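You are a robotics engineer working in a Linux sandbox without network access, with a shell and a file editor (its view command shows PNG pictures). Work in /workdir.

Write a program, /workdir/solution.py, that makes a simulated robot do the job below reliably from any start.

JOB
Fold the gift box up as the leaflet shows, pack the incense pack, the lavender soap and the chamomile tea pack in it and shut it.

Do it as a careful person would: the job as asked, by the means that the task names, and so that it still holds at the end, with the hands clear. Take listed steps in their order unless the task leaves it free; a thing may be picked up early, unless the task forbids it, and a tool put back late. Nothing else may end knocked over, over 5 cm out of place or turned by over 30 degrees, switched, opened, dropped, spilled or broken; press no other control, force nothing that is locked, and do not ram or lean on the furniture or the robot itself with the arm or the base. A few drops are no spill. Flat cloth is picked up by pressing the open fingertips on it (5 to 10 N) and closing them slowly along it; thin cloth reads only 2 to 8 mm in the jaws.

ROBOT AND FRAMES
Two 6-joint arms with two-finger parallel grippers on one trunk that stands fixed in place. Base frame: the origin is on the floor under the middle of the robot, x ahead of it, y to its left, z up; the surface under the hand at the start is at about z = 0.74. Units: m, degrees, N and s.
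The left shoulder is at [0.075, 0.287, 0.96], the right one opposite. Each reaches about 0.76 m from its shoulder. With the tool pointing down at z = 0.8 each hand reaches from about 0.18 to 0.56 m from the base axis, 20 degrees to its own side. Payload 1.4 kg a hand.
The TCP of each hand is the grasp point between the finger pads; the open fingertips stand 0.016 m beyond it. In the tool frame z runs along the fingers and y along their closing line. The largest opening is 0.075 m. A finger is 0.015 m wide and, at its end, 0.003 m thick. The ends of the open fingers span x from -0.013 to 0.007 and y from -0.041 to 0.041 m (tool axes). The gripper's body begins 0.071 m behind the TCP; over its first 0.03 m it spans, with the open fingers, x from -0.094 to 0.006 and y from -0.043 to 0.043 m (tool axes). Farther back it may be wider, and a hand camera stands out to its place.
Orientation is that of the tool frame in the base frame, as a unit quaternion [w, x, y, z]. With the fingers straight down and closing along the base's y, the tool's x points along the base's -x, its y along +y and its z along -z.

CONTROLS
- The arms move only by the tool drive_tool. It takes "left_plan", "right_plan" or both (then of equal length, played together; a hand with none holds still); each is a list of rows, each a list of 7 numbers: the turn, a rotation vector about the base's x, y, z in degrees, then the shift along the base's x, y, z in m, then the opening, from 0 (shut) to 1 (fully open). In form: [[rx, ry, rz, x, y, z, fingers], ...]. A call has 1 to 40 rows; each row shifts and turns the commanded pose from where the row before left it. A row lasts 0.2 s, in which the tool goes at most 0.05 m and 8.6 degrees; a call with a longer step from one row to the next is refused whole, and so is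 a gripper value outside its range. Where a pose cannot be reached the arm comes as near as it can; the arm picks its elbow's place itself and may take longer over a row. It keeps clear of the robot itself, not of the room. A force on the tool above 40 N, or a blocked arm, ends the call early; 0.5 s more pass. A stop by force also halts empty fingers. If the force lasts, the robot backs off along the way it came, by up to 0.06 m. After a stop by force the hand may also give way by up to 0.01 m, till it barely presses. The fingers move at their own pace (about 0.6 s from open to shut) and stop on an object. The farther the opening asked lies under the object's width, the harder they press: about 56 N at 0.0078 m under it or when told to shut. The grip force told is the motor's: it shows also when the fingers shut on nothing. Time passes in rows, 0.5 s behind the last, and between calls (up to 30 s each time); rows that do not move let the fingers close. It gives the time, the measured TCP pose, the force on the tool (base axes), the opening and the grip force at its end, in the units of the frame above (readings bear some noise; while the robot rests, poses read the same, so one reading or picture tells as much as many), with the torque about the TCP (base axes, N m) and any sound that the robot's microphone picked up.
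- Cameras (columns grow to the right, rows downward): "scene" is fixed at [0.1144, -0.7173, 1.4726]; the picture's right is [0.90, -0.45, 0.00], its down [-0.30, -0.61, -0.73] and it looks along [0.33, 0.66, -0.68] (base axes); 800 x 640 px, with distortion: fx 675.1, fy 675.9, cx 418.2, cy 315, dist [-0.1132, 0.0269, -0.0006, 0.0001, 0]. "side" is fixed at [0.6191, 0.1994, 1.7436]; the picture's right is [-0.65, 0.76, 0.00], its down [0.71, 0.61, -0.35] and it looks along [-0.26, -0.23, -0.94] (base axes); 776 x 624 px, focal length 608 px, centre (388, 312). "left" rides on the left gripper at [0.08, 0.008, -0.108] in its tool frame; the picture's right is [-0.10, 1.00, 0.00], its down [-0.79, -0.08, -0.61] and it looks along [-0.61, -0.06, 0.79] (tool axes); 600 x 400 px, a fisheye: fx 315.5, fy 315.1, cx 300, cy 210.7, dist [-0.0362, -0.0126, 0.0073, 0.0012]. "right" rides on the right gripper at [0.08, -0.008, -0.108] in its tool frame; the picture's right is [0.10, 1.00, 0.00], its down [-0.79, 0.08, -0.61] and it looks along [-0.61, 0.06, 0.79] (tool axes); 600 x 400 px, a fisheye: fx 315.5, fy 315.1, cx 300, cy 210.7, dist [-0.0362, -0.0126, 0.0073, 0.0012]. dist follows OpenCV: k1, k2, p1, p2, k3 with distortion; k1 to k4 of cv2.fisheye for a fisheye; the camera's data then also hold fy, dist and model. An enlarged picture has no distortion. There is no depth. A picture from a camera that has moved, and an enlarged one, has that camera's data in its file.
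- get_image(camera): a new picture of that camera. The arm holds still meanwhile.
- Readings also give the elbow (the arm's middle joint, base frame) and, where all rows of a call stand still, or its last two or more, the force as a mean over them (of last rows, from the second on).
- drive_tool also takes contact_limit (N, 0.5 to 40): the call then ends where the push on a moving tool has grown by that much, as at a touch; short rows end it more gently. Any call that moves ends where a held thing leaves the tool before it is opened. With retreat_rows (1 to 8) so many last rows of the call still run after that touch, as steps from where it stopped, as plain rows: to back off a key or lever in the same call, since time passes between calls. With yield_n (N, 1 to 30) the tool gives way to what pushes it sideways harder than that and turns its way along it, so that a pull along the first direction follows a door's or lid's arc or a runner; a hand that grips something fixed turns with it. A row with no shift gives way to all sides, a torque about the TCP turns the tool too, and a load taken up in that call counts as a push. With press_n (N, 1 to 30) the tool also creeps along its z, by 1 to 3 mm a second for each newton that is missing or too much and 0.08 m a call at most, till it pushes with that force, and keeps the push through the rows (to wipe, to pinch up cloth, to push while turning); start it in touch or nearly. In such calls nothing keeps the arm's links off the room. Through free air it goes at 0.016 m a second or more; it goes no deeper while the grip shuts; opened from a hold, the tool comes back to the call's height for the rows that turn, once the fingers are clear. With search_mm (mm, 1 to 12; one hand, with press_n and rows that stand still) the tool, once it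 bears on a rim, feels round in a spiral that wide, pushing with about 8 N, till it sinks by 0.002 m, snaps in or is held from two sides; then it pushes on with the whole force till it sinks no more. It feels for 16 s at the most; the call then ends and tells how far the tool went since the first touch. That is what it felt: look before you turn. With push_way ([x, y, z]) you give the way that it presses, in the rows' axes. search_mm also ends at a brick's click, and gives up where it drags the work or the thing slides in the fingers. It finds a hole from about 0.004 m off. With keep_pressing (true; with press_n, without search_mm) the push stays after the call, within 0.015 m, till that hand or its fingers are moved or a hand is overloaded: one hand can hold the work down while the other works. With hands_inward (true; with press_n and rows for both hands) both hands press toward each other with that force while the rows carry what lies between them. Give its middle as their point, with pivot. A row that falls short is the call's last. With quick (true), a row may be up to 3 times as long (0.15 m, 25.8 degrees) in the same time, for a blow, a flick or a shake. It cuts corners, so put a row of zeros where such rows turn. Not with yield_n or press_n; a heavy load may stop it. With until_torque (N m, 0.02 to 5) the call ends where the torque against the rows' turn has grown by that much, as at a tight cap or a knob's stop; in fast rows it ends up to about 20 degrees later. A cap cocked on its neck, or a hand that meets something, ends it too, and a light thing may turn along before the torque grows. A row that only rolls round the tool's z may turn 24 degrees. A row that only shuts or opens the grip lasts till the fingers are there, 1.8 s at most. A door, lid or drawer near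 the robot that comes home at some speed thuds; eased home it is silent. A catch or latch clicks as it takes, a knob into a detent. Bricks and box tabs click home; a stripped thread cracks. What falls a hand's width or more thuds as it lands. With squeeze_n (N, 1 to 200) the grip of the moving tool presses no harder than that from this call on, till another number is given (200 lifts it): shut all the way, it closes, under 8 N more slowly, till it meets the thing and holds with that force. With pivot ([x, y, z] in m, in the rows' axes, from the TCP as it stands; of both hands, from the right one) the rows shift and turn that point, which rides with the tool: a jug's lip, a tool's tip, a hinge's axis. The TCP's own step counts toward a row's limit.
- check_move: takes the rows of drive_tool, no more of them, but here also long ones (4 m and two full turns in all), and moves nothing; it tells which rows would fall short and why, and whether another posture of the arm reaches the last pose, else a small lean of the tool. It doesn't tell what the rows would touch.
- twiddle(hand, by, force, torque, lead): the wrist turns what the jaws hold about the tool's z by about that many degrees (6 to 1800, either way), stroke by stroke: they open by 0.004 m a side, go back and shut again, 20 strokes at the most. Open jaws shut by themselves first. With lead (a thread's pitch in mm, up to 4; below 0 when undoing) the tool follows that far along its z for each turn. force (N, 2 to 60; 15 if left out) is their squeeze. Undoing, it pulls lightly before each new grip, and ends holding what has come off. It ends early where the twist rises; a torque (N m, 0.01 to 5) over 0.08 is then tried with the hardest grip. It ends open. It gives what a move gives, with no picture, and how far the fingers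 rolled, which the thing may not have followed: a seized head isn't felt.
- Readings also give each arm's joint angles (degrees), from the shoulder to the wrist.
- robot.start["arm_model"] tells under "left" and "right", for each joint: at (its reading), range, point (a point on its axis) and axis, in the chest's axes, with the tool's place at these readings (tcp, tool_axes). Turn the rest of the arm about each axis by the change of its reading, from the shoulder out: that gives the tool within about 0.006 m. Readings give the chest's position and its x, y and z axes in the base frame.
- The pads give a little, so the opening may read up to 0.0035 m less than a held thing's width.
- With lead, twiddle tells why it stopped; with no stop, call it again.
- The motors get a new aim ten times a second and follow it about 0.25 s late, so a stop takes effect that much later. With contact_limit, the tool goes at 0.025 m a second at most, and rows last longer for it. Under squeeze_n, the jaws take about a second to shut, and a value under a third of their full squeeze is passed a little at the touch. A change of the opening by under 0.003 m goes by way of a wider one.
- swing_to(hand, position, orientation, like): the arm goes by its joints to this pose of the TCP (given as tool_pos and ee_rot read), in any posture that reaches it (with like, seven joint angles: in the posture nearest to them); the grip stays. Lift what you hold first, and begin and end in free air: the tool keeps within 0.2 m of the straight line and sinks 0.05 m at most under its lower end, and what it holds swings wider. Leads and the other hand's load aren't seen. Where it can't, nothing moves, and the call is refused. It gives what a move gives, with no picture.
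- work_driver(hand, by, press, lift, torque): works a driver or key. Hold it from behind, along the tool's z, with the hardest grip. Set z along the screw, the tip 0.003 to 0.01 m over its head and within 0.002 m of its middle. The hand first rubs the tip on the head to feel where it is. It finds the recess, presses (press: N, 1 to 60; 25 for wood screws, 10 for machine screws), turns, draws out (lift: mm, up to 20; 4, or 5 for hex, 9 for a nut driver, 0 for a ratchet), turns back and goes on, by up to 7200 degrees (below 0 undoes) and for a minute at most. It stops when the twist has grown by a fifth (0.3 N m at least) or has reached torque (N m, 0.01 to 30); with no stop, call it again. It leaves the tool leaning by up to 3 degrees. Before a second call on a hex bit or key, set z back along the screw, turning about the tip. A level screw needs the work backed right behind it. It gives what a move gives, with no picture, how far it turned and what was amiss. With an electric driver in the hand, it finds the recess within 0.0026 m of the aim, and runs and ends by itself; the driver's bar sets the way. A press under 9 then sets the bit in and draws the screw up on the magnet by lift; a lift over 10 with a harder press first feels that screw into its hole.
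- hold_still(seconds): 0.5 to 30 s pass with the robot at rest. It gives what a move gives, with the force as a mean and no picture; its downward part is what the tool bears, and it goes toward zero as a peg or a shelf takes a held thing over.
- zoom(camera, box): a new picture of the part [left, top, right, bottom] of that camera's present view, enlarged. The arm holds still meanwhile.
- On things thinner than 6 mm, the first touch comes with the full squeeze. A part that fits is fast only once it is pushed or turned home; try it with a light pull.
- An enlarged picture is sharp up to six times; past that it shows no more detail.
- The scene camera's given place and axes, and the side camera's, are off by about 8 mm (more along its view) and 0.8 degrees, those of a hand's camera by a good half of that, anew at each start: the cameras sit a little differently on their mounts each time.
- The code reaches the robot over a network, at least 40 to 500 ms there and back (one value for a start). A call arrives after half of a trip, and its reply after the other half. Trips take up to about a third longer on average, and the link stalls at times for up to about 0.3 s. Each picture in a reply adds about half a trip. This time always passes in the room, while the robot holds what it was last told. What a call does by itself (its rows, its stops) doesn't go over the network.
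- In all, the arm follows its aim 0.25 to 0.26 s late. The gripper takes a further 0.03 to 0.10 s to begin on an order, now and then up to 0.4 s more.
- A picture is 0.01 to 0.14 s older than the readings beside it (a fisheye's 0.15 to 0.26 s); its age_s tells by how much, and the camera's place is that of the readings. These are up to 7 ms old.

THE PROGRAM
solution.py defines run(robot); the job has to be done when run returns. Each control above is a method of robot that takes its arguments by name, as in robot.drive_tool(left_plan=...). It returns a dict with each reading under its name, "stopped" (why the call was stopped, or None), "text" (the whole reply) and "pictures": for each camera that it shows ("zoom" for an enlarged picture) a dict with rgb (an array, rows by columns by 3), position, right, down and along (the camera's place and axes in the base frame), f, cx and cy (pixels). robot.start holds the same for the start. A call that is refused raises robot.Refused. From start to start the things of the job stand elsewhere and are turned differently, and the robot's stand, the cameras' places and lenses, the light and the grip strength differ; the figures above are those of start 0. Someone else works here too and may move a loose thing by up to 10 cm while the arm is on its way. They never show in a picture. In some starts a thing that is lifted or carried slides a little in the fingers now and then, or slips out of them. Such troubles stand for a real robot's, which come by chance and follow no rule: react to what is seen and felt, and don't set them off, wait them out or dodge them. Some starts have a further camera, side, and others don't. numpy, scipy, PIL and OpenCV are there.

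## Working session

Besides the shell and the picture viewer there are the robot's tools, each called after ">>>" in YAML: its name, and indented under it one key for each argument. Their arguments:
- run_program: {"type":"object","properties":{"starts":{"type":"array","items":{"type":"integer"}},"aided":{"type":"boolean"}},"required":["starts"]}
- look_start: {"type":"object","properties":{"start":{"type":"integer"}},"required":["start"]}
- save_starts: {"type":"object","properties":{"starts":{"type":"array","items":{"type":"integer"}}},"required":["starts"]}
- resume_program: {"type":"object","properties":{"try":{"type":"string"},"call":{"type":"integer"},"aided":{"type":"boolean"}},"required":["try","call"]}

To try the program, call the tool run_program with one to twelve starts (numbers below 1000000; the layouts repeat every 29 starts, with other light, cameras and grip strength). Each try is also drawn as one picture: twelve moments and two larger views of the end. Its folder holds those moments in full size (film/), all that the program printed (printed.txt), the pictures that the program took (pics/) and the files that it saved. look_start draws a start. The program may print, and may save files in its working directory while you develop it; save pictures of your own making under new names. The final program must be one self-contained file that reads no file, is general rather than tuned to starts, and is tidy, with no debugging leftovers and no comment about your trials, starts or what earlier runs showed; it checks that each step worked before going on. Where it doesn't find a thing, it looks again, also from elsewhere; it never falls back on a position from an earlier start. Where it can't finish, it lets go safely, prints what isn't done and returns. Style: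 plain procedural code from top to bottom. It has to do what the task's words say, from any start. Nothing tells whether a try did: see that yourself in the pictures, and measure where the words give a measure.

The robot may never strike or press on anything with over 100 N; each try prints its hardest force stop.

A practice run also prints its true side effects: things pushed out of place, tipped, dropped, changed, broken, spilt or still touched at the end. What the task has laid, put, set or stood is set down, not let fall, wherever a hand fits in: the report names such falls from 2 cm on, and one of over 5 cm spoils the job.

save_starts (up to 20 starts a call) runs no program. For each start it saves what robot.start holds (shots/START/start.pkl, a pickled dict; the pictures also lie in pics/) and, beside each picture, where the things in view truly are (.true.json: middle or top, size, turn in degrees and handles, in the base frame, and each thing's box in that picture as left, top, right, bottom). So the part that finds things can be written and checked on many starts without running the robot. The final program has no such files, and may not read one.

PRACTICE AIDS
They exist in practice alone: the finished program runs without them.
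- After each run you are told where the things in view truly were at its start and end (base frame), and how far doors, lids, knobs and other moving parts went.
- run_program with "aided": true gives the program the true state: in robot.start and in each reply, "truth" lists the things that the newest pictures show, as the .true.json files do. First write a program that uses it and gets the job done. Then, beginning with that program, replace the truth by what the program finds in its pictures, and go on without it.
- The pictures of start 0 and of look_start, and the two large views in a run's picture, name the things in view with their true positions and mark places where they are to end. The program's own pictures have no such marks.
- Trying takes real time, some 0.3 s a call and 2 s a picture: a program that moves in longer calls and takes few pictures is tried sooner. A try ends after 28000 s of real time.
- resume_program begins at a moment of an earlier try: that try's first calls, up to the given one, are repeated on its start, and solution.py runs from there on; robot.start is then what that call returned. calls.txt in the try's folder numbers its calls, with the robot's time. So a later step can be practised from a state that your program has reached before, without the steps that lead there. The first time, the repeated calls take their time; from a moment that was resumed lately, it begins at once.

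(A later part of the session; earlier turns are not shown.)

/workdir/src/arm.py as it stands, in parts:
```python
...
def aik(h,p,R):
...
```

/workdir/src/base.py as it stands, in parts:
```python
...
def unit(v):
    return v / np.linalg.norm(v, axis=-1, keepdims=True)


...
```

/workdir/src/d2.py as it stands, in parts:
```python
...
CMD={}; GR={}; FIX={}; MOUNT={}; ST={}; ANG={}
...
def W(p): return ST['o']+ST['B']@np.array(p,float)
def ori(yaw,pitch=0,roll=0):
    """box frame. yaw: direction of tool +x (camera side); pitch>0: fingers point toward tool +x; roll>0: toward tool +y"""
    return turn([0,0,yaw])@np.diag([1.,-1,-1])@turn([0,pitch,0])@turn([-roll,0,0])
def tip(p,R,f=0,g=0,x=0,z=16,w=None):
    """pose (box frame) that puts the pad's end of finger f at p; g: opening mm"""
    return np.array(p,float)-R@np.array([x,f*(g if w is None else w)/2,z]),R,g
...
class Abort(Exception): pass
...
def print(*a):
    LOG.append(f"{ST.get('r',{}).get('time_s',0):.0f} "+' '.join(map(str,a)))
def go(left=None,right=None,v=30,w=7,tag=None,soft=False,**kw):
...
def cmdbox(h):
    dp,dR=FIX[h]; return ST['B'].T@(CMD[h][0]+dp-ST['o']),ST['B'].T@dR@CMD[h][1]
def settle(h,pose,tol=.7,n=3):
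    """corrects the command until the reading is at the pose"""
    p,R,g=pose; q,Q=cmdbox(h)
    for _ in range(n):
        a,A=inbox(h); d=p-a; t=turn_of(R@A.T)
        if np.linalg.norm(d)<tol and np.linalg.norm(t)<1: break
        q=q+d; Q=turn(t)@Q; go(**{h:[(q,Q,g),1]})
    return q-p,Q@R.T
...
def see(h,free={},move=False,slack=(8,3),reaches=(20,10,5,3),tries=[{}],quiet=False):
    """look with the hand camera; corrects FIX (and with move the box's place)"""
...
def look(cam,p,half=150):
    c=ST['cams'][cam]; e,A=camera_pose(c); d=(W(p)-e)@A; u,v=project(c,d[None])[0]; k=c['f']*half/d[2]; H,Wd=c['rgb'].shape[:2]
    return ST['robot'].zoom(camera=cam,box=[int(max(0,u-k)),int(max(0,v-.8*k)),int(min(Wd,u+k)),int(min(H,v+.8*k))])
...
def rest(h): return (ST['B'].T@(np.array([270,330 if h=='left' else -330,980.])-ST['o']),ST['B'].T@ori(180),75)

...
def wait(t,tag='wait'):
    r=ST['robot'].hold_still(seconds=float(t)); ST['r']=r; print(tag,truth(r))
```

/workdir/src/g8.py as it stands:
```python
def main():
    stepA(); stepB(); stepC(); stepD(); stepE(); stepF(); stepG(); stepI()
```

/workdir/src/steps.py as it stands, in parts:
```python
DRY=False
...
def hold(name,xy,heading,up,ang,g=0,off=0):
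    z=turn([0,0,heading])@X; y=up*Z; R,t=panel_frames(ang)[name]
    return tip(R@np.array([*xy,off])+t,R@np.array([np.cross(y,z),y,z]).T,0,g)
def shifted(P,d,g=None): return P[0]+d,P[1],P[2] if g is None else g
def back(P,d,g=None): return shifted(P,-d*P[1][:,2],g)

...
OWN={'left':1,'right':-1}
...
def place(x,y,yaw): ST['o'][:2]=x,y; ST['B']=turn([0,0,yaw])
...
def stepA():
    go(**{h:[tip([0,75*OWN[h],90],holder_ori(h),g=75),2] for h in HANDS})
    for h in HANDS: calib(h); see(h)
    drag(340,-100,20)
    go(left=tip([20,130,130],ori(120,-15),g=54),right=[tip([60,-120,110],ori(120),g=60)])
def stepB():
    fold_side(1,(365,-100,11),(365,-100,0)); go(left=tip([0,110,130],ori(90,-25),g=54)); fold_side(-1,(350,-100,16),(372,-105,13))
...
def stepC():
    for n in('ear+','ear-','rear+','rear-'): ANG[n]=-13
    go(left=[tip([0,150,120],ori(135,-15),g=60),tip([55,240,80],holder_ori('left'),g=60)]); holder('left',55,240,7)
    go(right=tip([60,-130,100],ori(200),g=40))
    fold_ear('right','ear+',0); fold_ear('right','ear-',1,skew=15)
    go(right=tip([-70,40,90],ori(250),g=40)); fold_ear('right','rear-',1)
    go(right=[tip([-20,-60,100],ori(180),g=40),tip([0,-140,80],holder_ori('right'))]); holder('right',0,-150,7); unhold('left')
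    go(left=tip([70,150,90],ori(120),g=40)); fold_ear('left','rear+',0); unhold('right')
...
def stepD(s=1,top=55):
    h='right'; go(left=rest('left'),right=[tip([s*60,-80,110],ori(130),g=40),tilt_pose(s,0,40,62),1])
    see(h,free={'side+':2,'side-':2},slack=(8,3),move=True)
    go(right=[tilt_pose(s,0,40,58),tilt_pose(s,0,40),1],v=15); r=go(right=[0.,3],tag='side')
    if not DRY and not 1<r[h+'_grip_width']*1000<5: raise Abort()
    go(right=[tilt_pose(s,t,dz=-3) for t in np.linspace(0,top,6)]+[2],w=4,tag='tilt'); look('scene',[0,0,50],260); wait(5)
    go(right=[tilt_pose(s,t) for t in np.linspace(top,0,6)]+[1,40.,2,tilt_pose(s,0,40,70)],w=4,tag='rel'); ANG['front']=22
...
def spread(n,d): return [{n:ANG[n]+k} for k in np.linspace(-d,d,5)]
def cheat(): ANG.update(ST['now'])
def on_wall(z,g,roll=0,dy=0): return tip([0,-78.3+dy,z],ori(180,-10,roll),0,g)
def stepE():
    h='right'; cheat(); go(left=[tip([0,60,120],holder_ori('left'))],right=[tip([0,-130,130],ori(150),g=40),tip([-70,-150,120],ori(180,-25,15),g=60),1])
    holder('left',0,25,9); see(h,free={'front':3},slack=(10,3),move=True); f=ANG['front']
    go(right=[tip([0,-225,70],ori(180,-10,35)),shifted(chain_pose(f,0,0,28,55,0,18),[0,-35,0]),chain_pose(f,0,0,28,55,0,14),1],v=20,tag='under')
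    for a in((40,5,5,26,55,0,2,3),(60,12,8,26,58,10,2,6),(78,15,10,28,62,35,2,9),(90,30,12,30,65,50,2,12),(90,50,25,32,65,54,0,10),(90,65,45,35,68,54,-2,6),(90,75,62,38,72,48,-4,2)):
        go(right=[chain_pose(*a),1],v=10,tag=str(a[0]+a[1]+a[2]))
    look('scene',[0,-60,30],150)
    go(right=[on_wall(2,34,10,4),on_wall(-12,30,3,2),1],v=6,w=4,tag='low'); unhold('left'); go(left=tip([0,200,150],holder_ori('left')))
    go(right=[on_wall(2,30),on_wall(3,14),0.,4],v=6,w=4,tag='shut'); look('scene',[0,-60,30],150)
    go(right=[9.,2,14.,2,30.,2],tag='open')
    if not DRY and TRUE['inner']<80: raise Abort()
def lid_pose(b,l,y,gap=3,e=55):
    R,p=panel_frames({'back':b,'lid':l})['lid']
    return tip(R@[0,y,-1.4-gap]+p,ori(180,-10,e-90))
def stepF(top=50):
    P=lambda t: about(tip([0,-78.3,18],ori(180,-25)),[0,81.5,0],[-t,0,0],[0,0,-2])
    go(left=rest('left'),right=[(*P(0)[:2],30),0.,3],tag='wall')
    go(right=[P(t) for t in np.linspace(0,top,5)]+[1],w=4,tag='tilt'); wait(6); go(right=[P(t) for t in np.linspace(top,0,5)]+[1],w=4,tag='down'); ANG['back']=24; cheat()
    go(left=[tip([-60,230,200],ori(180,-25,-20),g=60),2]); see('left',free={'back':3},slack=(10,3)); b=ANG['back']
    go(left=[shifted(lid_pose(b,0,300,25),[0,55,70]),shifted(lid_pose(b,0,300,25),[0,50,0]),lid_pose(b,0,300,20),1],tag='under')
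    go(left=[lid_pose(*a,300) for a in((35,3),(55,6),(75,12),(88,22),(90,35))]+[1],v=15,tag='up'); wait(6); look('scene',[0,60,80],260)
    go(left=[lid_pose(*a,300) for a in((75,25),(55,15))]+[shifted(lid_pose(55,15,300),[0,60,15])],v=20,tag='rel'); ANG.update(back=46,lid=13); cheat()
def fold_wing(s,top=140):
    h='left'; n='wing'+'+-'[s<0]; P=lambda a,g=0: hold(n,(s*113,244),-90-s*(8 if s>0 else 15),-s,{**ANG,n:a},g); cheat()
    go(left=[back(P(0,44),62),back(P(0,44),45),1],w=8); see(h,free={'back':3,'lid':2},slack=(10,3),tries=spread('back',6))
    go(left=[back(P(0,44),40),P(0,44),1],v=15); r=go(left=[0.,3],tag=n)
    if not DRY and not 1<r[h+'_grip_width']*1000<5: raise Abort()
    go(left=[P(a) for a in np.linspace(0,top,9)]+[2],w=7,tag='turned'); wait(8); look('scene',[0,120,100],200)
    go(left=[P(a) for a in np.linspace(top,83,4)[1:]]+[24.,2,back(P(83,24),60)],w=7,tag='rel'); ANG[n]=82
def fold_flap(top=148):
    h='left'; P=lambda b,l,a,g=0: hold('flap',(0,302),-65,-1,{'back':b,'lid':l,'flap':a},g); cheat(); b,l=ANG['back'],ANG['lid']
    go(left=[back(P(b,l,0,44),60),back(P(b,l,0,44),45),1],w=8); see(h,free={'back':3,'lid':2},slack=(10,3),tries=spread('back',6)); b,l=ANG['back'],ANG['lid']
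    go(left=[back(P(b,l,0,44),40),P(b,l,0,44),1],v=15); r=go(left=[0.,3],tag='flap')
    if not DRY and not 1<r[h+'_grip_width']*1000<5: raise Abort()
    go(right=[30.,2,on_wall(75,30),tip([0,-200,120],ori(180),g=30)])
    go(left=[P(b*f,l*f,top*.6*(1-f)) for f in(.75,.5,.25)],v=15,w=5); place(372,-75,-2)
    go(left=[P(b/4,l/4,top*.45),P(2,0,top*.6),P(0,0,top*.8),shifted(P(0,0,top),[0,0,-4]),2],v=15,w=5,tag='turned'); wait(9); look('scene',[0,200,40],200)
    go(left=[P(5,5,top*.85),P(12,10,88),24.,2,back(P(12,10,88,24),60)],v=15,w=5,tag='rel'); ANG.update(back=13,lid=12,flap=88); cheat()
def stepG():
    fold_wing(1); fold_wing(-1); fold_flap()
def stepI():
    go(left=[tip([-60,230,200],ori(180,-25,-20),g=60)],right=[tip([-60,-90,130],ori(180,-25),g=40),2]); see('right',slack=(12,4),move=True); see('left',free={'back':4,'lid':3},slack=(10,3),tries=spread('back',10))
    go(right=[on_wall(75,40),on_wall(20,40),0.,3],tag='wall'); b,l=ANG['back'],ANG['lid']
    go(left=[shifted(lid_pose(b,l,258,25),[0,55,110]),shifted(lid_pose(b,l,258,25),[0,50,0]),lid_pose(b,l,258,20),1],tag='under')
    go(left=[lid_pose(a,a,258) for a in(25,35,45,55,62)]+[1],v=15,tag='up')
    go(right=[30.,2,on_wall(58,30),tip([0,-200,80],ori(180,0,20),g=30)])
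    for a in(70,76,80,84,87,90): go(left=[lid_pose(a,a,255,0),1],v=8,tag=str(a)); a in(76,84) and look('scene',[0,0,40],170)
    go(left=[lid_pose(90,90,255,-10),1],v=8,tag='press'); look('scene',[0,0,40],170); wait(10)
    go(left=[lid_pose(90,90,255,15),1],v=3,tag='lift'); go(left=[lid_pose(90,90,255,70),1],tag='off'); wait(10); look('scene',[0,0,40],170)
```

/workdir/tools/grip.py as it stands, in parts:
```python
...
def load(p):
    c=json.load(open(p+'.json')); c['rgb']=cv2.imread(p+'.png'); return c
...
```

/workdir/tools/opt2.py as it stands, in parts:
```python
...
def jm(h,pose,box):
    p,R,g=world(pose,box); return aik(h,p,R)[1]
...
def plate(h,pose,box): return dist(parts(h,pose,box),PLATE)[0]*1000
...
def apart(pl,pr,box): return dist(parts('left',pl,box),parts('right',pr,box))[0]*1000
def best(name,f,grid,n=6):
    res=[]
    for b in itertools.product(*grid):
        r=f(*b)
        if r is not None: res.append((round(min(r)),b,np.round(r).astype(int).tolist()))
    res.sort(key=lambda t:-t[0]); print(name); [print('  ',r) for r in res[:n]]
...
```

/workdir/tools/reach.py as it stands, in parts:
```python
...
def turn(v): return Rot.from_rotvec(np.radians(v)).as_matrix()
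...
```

View /workdir/v/a.jpg

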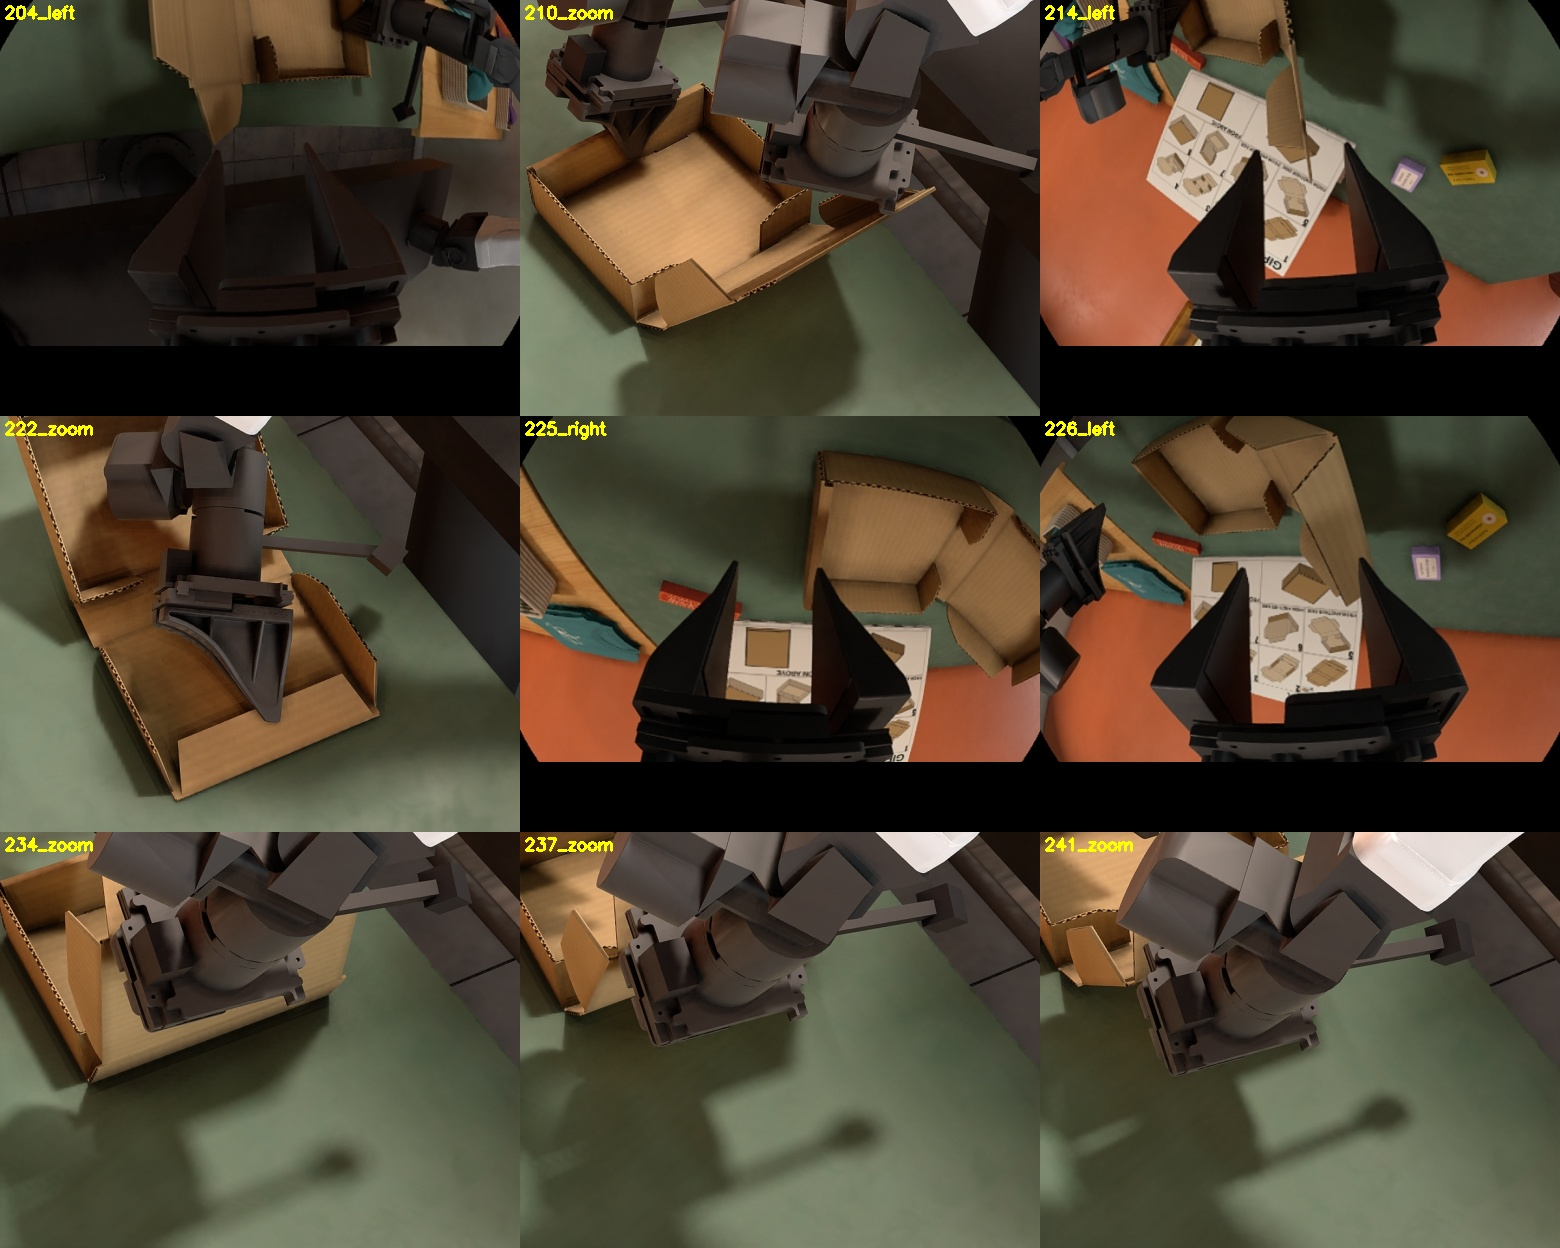

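```bash
cd /workdir; cat > w/items.py <<'E'
import json,numpy as np,pickle
for s in range(20):
    T={}
    import glob
    for f in glob.glob(f'shots/{s}/pics/*.true.json')+glob.glob(f'shots/{s+29}/pics/*.true.json'):
        for t in json.load(open(f))['things']: T.setdefault(t['name'],t)
    b=T['gift box']; o=f"{s:2d} box {b['centre'][0]*1000:.0f},{b['centre'][1]*1000:.0f},{b['yaw']:.0f} "
    for n in('incense pack','lavender soap','chamomile tea pack'):
        t=T.get(n)
        if not t: o+=' ?'; continue
        p=np.array(t['centre'][:2])*1000; d=p-[60,300*np.sign(p[1]+(1 if n[0]!='i' else -1)*100)]; az=np.degrees(np.arctan2(d[1],d[0]))
        o+=f" | {p[0]:.0f},{p[1]:.0f} y{t['yaw']:.0f} r{np.linalg.norm(d):.0f} rel{(t['yaw']-az+90)%180-90:.0f}"
    o+=' cams '+''.join(k[:2] for k in pickle.load(open(f'shots/{s}/start.pkl','rb'))['pictures'] if k=='side')
    print(o,[n for n in T if not n.startswith('gift') and n not in('incense pack','lavender soap','chamomile tea pack')][:3] if s<0 else '')
print({n:T[n] for n in('incense pack','lavender soap','chamomile tea pack')})
E
python3 w/items.py; cat w/lay2.py | head -30
```

```text
 0 box 364,-56,33  | 469,-406 y24 r423 rel39 | 507,303 y108 r447 rel-72 | 577,122 y-52 r547 rel-33 cams si 
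 1 box 319,-168,20  | 575,-393 y175 r523 rel5 | 322,242 y-42 r268 rel-30 | 468,146 y41 r436 rel62 cams si 
 2 box 264,-24,17  | 617,-342 y22 r559 rel26 | 484,299 y-2 r424 rel-2 | 359,354 y-130 r304 rel40 cams si 
 3 box 325,-16,-16  | 434,-300 y123 r374 rel-57 | 629,373 y83 r574 rel76 | 529,240 y-53 r473 rel-46 cams si 
 4 box 412,-119,-22  | 607,-142 y90 r569 rel74 | 522,397 y76 r472 rel64 | 395,322 y87 r336 rel83 cams si 
 5 box 361,-39,6  | 547,-284 y-116 r487 rel62 | 608,240 y-173 r551 rel13 | 499,307 y-33 r439 rel-34 cams si 
 6 box 309,-69,22  | 638,-322 y168 r578 rel-10 | 229,347 y-73 r175 rel-89 | 466,374 y-74 r413 rel-84 cams si 
 7 box 430,-194,16  | 512,-454 y154 r478 rel-7 | 605,142 y-29 r567 rel-13 | 438,267 y171 r379 rel-4 cams si 
 8 box 466,-63,0  | 674,-307 y-110 r614 rel71 | 602,245 y-53 r545 rel-47 | 407,349 y97 r350 rel89 cams si 
 9 box 417,-185,21  | 468,-439 y4 r431 rel23 | 438,322 y-64 r379 rel-67 | 597,279 y-81 r537 rel-79 cams si 
10 box 324,-172,-29  | 411,-492 y-139 r400 rel70 | 524,140 y-47 r491 rel-28 | 401,219 y104 r350 rel-63 cams si 
11 box 332,-84,17  | 399,-343 y145 r342 rel-28 | 586,15 y48 r598 rel76 | 542,390 y51 r490 rel40 cams si 
12 box 454,-124,23  | 463,-372 y-160 r409 rel30 | 352,222 y-178 r302 rel17 | 461,258 y-82 r403 rel-76 cams si 
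13 box 481,-50,163  | 616,-328 y11 r557 rel14 | 322,289 y126 r262 rel-52 | 553,314 y-132 r493 rel46 cams si 
14 box 376,-25,38  | 407,-290 y-155 r347 rel23 | 623,206 y-23 r571 rel-14 | 477,365 y-57 r422 rel-66 cams si 
15 box 399,-129,33  | 585,-463 y164 r550 rel1 | 626,24 y8 r630 rel34 | 473,271 y-13 r414 rel-9 cams si 
16 box 312,-115,15  | 343,-404 y60 r302 rel80 | 504,176 y2 r461 rel18 | 381,228 y117 r329 rel-50 cams si 
17 box 437,-92,13  | 551,-360 y59 r495 rel66 | 644,256 y103 r586 rel-73 | 477,294 y168 r417 rel-11 cams si 
18 box 306,-67,-17  | 473,-315 y50 r413 rel52 | 669,239 y-59 r612 rel-53 | 517,336 y136 r458 rel-49 cams si 
19 box 299,-202,-7  | 407,-483 y-87 r392 rel-59 | 550,-18 y-85 r584 rel-52 | 399,216 y176 r349 rel10 cams si 
{'incense pack': {'name': 'incense pack', 'centre': [0.407, -0.483, 0.75], 'size': [0.13, 0.03, 0.02], 'yaw': -87.0, 'tilt': 0, 'foot_top_z': [0.74, 0.76], 'box': [423, 61, 473, 136]}, 'lavender soap': {'name': 'lavender soap', 'centre': [0.55, -0.018, 0.75], 'size': [0.075, 0.046, 0.02], 'yaw': -85.0, 'tilt': 0, 'foot_top_z': [0.74, 0.76], 'box': [174, 293, 231, 358]}, 'chamomile tea pack': {'name': 'chamomile tea pack', 'centre': [0.399, 0.216, 0.75], 'size': [0.08, 0.05, 0.021], 'yaw': 176.0, 'tilt': 0, 'foot_top_z': [0.74, 0.761], 'box': [173, 509, 254, 581]}}
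import json,glob,numpy as np,cv2
exec(open('src/base.py').read())
tiles=[]
for s in range(20):
    T={}
    for f in glob.glob(f'shots/{s}/pics/*.true.json')+glob.glob(f'shots/{s+29}/pics/*.true.json'):
        for t in json.load(open(f))['things']: T[t['name']]=t
    im=np.full((270,380,3),255,np.uint8)
    px=lambda P: np.int32(np.c_[190-P[:,1]/3,270-(P[:,0]-50)/2.7*0.9])
    def poly(P,c,fill=True):
        (cv2.fillPoly(im,[px(P)],c) if fill else cv2.polylines(im,[px(P)],True,c,1))
    b=T['gift box']; B=turn([0,0,b['yaw']])[:2,:2]
    for n,(_,_,_,o) in PANELS.items():
        poly(np.array(o)@B.T+np.array(b['centre'][:2])*1000,(120,170,210))
    for n,(_,_,_,o) in PANELS.items():
        poly(np.array(o)*([1,1] if abs(b['yaw'])<90 else [-1,-1])+[345,-40 if abs(b['yaw'])<90 else 40],(150,150,150),False)
    for n,c in(('incense pack',(0,0,200)),('lavender soap',(200,100,150)),('chamomile tea pack',(0,200,220))):
        if n in T:
            t=T[n]; a,bb=np.array(t['size'][:2])*500; poly(np.array([(a,bb),(a,-bb),(-a,-bb),(-a,bb)])@turn([0,0,t['yaw']])[:2,:2].T+np.array(t['centre'][:2])*1000,c)
    cv2.line(im,tuple(px(np.array([[155,400.]]))[0]),tuple(px(np.array([[155,-400.]]))[0]),(0,0,0),1)
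    cv2.putText(im,f"{s} {b['centre'][0]*1000:.0f},{b['centre'][1]*1000:.0f},{b['yaw']:.0f}",(3,14),0,.5,(0,0,0)); cv2.rectangle(im,(0,0),(379,269),(0,0,0))
    tiles.append(im)
cv2.imwrite('v/a.png',np.vstack([np.hstack(tiles[i:i+5]) for i in range(0,20,5)]))
```

```bash
cd /workdir; python3 - <<'E'
s=open('src/steps.py').read()
s=s.replace("go(right=[on_wall(2,34,10,4),on_wall(-12,30,3,2),1],v=6,w=4,tag='low')","go(right=[on_wall(4,34,10,4),on_wall(-8,30,3,2),1],v=5,w=4,tag='low',soft=True)")
i=s.index('def fold_flap')
s=s[:i]+'''def fold_flap(top=148):
    h='left'; P=lambda b,l,a,g=0: hold('flap',(0,302),-65,-1,{'back':b,'lid':l,'flap':a},g); cheat(); b,l=ANG['back'],ANG['lid']
    go(left=[back(P(b,l,0,44),60),back(P(b,l,0,44),45),1],w=8); see(h,free={'back':3,'lid':2},slack=(10,3),tries=spread('back',6)); b,l=ANG['back'],ANG['lid']
    go(left=[back(P(b,l,0,44),40),P(b,l,0,44),1],v=15); r=go(left=[0.,3],tag='flap')
    if not DRY and not 1<r[h+'_grip_width']*1000<5: raise Abort()
    go(right=[30.,2,on_wall(75,30),tip([0,-200,120],ori(180),g=30)]); low=np.clip((148-top)/(b+l),0,1)
    way=[P(b*f,l*f,top*k) for f,k in zip(np.interp(np.arange(1,7),[0,4],[1,low]),(.15,.3,.45,.6,.8,1))]
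    go(left=way[:3],v=15,w=5); place(372,-75,-2); go(left=way[2:]+[2],v=15,w=5,tag='turned'); wait(9)
    go(left=[P(b*f,l*f,top*k) for f,k in zip(np.linspace(low,1,4)[1:],(.85,.7,.6))]+[24.,2,back(P(b,l,top*.6,24),50)],v=15,w=5,tag='rel'); ANG.update(flap=.59*top); cheat()
def stepG():
    fold_wing(1,VAR[0]); fold_wing(-1,VAR[0]); fold_flap(VAR[1])
def toB(p,R,g): return ST['B'].T@(p-ST['o']),ST['B'].T@R,g
def pack(h,name,spot,yaw):
    t=THINGS[name]; c=np.array(t['centre'])*1000; w=t['size'][1]*1000; FIX[h]=(np.zeros(3),np.eye(3))
    def ok(p,R): return min(aik(h,(p+[0,0,z])/1000,R)[1] for z in(0,70))
    G=next((p,R,f,k) for k in(0,-10,-20,-30) for f in(0,180) for R in[ori(t['yaw']+f,k)] for p in[c+[0,0,-4]-16*R[:,2]] if ok(p,R)>8); p,R,f,k=G
    go(**{h:[shifted(toB(*CMD[h],75),[0,0,30]),toB(p+[0,0,130],R,75),toB(p+[0,0,40],R,75),1]},w=8); settle(h,toB(p+[0,0,30],R,75),tol=2,n=1); q,Q=cmdbox(h)
    go(**{h:[(q-[0,0,30],Q,75),1]},v=12); r=go(**{h:[0.,5]},squeeze_n=20,tag='grip')
    P=lambda z,g=0: tip([*spot,z],ori(yaw,k),0,g)
    go(**{h:[toB(p+[0,0,150],R,0),P(150),P(85),1]},w=8); see(h,slack=(12,4),move=h=='right'); settle(h,P(60),tol=1.5,n=1); q,Q=cmdbox(h)
    go(**{h:[(q-[0,0,52],Q,0),1]},v=10,tag='set'); go(**{h:[w+9.,3,(q+[0,0,30],Q,w+9),(q+[0,0,90],Q,w+9)]},v=20,squeeze_n=200)
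    print([(x['centre'],x['yaw']) for x in ST['robot'].get_image(camera=h).get('truth',[]) if x['name']==name] if not DRY else '')
def stepH():
    go(left=[shifted((*cmdbox('left'),40),[0,30,30]),rest('left')],right=[tip([-60,-90,130],ori(180,-25),g=40),2]); see('right',slack=(15,5),move=True,reaches=(30,15,8,4))
    pack('right','incense pack',(0,46),180); go(right=rest('right'))
    pack('left','lavender soap',(36,-18),90); pack('left','chamomile tea pack',(-36,-18),90)
def horn(lam,g,s=11):
    R=ori(180,-10,lam); return tip(np.array([0,-73.,53.5])+s*R[:,2],R,1,g)
def both(): look('scene',[0,0,40],150); 'side' in ST['cams'] and look('side',[0,0,40],150)
def stepI():
    go(left=[tip([-60,60,230],ori(150,-25),g=60),tip([-60,230,220],ori(180,-25,-20),g=60)]); go(right=[tip([-60,-90,130],ori(180,-25),g=40),2]); see('right',slack=(12,4),move=True); see('left',free={'back':4,'lid':3},slack=(10,3),tries=spread('back',10))
    go(right=[on_wall(75,26),on_wall(36,26),0.,3],tag='wall'); b,l=ANG['back'],ANG['lid']
    go(left=[shifted(lid_pose(b,l,258,25),[0,55,110]),shifted(lid_pose(b,l,258,25),[0,50,0]),lid_pose(b,l,258,20),1],tag='under')
    go(left=[lid_pose(*a,258) for a in((50,14),(65,16),(85,22))]+[1],v=15,tag='up')
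    go(right=[horn(0,22),horn(20,22),horn(40,22),1],v=10,w=6,tag='horn')
    for a in(36,44,52,60): go(left=[lid_pose(90,a,252-a/5),1],v=8,tag=str(a))
    both()
    for phi,lam,g in((25,28,18),(20,18,14),(15,12,12),(8,10,12)): go(left=[lid_pose(90,90-phi,240,0),2],right=[horn(lam,g),2],v=4,w=3,tag=str(phi))
    both(); go(right=[horn(20,16,-15),horn(30,16,-90)],v=8,tag='out'); go(right=rest('right'))
    go(left=[lid_pose(90,90,245,-14),1],v=5,tag='press'); both(); wait(10)
    go(left=[lid_pose(90,90,245,15),1],v=3,tag='lift'); go(left=[lid_pose(90,90,245,70),rest('left')],tag='off'); both(); wait(20); both(); print(ST['now'])
'''
open('src/steps.py','w').write(s)
open('src/g8.py','w').write('''def main():
    global VAR,THINGS
    THINGS={t['name']:t for t in ST['robot'].start['truth']}; key=round(ST['robot'].start['pictures']['scene']['position'][0],4)
    VAR=TABLE_.get(key,(140,148)); print('VAR',VAR)
    stepA(); stepB(); stepC(); stepD(); stepE(); stepF(); stepG(); stepH(); stepI()
''')
E
cat > mk.sh <<'E'
#!/bin/bash
cat src/base.py src/arm.py src/vis.py src/d2.py src/steps.py src/var.py src/$1.py > solution.py
E
echo "TABLE_={}" > src/var.py; ./mk.sh g8; python3 tools/dry.py 5
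```

```text
call 22 after r 20  table 1 ('hand1', 'left', 12)
call 42 after r 20  table 3 ('hand1', 'left', 12)
call 108 after down      plate 11 ('hand3', 'plate', 'left', 8)
call 119 after rel       plate 5 ('f-1', 'plate', 'left', 3)
call 128 after flap      plate 9 ('hand3', 'plate', 'left', 10)
call 131 after wait box  joints (-33, 'left', 21, [57.0, 65.0, 32.0, 121.0, 142.0, 60.0])
call 132 after rel       joints (-30, 'left', 0, [56.0, 59.0, 41.0, 118.0, 142.0, 59.0])
call 133 after rel       joints (-15, 'right', 10, [6.0, 71.0, 14.0, 96.0, 90.0, -58.0])
call 137 after grip      joints (-22, 'right', 4, [6.0, 69.0, 14.0, 98.0, 90.0, -58.0])
call 142 after set       joints (-7, 'left', 13, [7.0, 68.0, 19.0, 74.0, 95.0, 13.0])
call 146 after grip      joints (-19, 'left', 4, [7.0, 68.0, 14.0, 78.0, 95.0, 13.0])
call 150 after set       joints (-16, 'left', 0, [47.0, 65.0, 14.0, 87.0, 76.0, -43.0])
call 154 after grip      joints (-24, 'left', 19, [58.0, 69.0, 14.0, 97.0, 90.0, -34.0])
call 157 after set       joints (-24, 'left', 11, [58.0, 69.0, 14.0, 97.0, 90.0, -34.0])
call 158 after set       joints (-10, 'left', 0, [57.0, 67.0, 16.0, 95.0, 90.0, -29.0])
dry ok  0.0}
```

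>>> save_starts:
  starts: [63,92,121,150,179,208]

```text
shots/63: start.pkl, pics/000_scene.true.json, pics/000_right.true.json, pics/000_left.true.json, pics/000_side.true.json
shots/92: start.pkl, pics/000_scene.true.json, pics/000_right.true.json, pics/000_left.true.json, pics/000_side.true.json
shots/121: start.pkl, pics/000_scene.true.json, pics/000_right.true.json, pics/000_left.true.json, pics/000_side.true.json
shots/150: start.pkl, pics/000_scene.true.json, pics/000_right.true.json, pics/000_left.true.json, pics/000_side.true.json
shots/179: start.pkl, pics/000_scene.true.json, pics/000_right.true.json, pics/000_left.true.json, pics/000_side.true.json
shots/208: start.pkl, pics/000_scene.true.json, pics/000_right.true.json, pics/000_left.true.json, pics/000_side.true.json
```

```bash
cd /workdir; cat > w/fl.py <<'E'
exec(open('tools/opt2.py').read())
for top in(115,148):
  def f(hd,tot,yaw,cx,cy):
    box=(cx,cy,yaw); P=lambda t,a: hold('flap',(0,302),hd,-1,{'back':t*.73,'lid':t*.27,'flap':a},0)
    W_=[back(P(52,0),50),P(52,0),P((52+tot)/2,top/2),P(tot,top),P(tot,top*.6),P(tot+15,top*.6),back(P(tot+15,top*.6),45)]
    j=min(jm('left',p,box) for p in W_)
    if j<3: return None
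    R=tip([0,-78.3,18],ori(180,-25))
    return j,min(apart(p,R,box) for p in W_[2:5])-10,min(plate('left',p,box) for p in W_)-5,tot/2+8
  best(top,f,[(-65,-55,-45,-35),(5,15,25,35,50),(0,10),(372,),(-115,)],5)
E
python3 w/fl.py
```

```text
115
   (20, (-55, 25, 0, 372, -115), [31, 44, 34, 20])
   (20, (-45, 25, 0, 372, -115), [22, 50, 26, 20])
   (20, (-45, 35, 0, 372, -115), [20, 34, 29, 26])
   (18, (-65, 25, 0, 372, -115), [18, 34, 45, 20])
   (16, (-65, 15, 0, 372, -115), [38, 50, 45, 16])
148
   (13, (-45, 15, 0, 372, -115), [13, 43, 18, 16])
   (10, (-65, 5, 0, 372, -115), [11, 28, 46, 10])
   (10, (-55, 5, 0, 372, -115), [23, 45, 30, 10])
   (5, (-45, 5, 0, 372, -115), [17, 44, 5, 10])
   (3, (-35, 25, 0, 372, -115), [3, 45, 6, 20])
```

```bash
cd /workdir; python3 - <<'E'
s=open('src/steps.py').read()
i=s.index('def fold_flap'); j=s.index('def stepG')
s=s[:i]+'''def fold_flap(top=148):
    h='left'; P=lambda b,l,a,g=0: hold('flap',(0,302),-50,-1,{'back':b,'lid':l,'flap':a},g); cheat(); b,l=ANG['back'],ANG['lid']
    go(left=shifted(back(P(b,l,0,44),45),[0,20,0]),w=8); q=(*cmdbox('right'),0); place(372,-115,0); go(right=[shifted(q,[0,0,2]),q,1],v=10,w=3)
    go(left=[back(P(b,l,0,44),45),1],w=8); see(h,free={'back':3,'lid':2},slack=(10,3),tries=spread('back',6)); b,l=ANG['back'],ANG['lid']
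    go(left=[back(P(b,l,0,44),40),P(b,l,0,44),1],v=15); r=go(left=[0.,3],tag='flap')
    if not DRY and not 1<r[h+'_grip_width']*1000<5: raise Abort()
    low=13+(148-top)*.6; b1,l1=low-6,6
    go(left=[P(b+(b1-b)*f,l+(l1-l)*f,top*k) for f,k in((.25,.15),(.5,.3),(.75,.45),(1,.6),(1,.8),(1,1))]+[2],v=15,w=5,tag='turned'); wait(9)
    go(left=[P(b1+d,l1+d/2,top*k) for d,k in((0,.85),(4,.7),(10,.6))]+[24.,2,back(P(b1+10,l1+5,top*.6,24),50)],v=15,w=5,tag='rel'); ANG.update(flap=.59*top,back=b1+15); cheat()
    go(right=[30.,2,on_wall(75,30)])
'''+s[j:]
s=s.replace("def pack(",'''def easy(h,p,R,g):
    axis=np.cross(unit((p-[60,300*OWN[h],0])*[1,1,0]),Z)
    return toB(p,next((Q for k in range(0,50,5) for Q in[turn(axis*k)@R] if aik(h,p/1000,Q)[1]>6),R),g)
def pack(''')
s=s.replace("shifted(toB(*CMD[h],75),[0,0,30]),toB(p+[0,0,130],R,75),toB","easy(h,p+[0,0,110],R,75),toB")
s=s.replace("[toB(p+[0,0,150],R,0),P(150),P(85),1]","[toB(p+[0,0,40],R,0),easy(h,p+[0,0,100],R,0),*([easy(h,W([190,0,120]),ST['B']@P(0)[1],0)] if h=='left' else []),P(100),P(85),1]")
s=s.replace("(q+[0,0,30],Q,w+9),(q+[0,0,90],Q,w+9)]","(q+[0,0,0],Q,w+9),(q+[0,0,40],Q,w+9),*([easy(h,W([190,0,120]),ST['B']@Q,w+9)] if h=='left' else [])]")
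s=s.replace("for k in(0,-10,-20,-30) for f","for k in(10,0,20,-10,30,-20,-30) for f")
s=s.replace("go(left=[shifted((*cmdbox('left'),40),[0,30,30]),rest('left')],right","go(left=[shifted((*cmdbox('left'),40),[0,0,50]),tip([-60,230,220],ori(180,-25,-20),g=60),rest('left')],right")
s=s.replace("go(left=[tip([-60,60,230],ori(150,-25),g=60),tip([-60,230,220]","go(left=[tip([40,160,200],ori(150,-35),g=60),tip([-60,230,220]")
open('src/steps.py','w').write(s)
import pickle
V=[(140,148),(140,148),(140,128),(132,128),(148,128),(140,112)]
open('src/var.py','w').write('TABLE_='+str({round(pickle.load(open(f'shots/{k}/start.pkl','rb'))['pictures']['scene']['position'][0],4):v for k,v in zip((63,92,121,150,179,208),V)})+'\n')
E
cat src/var.py; ./mk.sh g8; python3 tools/dry.py 5
```

```text
TABLE_={np.float64(0.5681): (140, 148), np.float64(0.6382): (140, 148), np.float64(0.106): (140, 128), np.float64(0.2186): (132, 128), np.float64(0.2499): (148, 128), np.float64(-0.2359): (140, 112)}
call 22 after r 20  table 1 ('hand1', 'left', 12)
call 42 after r 20  table 3 ('hand1', 'left', 12)
call 108 after down      plate 11 ('hand3', 'plate', 'left', 8)
call 119 after rel       plate 5 ('f-1', 'plate', 'left', 3)
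call 147 after grip      joints (-14, 'left', 22, [50.0, 75.0, 14.0, 76.0, 77.0, -38.0])
call 150 after set       joints (-14, 'left', 8, [50.0, 75.0, 14.0, 76.0, 77.0, -38.0])
call 155 after grip      joints (-44, 'left', 26, [60.0, 76.0, 14.0, 91.0, 90.0, -30.0])
call 156 after grip      joints (-36, 'left', 0, [60.0, 80.0, 14.0, 87.0, 90.0, -30.0])
call 157 after grip      joints (-34, 'left', 0, [60.0, 81.0, 14.0, 86.0, 90.0, -30.0])
call 158 after set       joints (-44, 'left', 8, [60.0, 76.0, 14.0, 91.0, 90.0, -30.0])
dry ok  0.0}
```

```bash
cd /workdir; python3 - <<'E'
s=open('src/steps.py').read()
s=s.replace("    go(right=[30.,2,on_wall(75,30)])\n","    go(left=[shifted((*cmdbox('left'),40),[0,0,50]),tip([-60,230,220],ori(180,-25,-20),g=60),rest('left')]); q=(*cmdbox('right'),0); place(372,-30,0); go(right=[shifted(q,[0,0,1]),q,1,30.,2,on_wall(75,30)],v=12,w=3)\n")
s=s.replace("go(left=[shifted((*cmdbox('left'),40),[0,0,50]),tip([-60,230,220],ori(180,-25,-20),g=60),rest('left')],right","go(right")
s=s.replace("for k in(10,0,20,-10,30,-20,-30) for f","for k in(0,-10,10,-20,20,-30,30) for f")
s=s.replace("W([190,0,120])","W([170,0,110])")
open('src/steps.py','w').write(s)
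E
./mk.sh g8; python3 tools/dry.py 5
```

```text
call 22 after r 20  table 1 ('hand1', 'left', 12)
call 42 after r 20  table 3 ('hand1', 'left', 12)
call 108 after down      plate 11 ('hand3', 'plate', 'left', 8)
call 119 after rel       plate 5 ('f-1', 'plate', 'left', 3)
dry ok  0.0}
```

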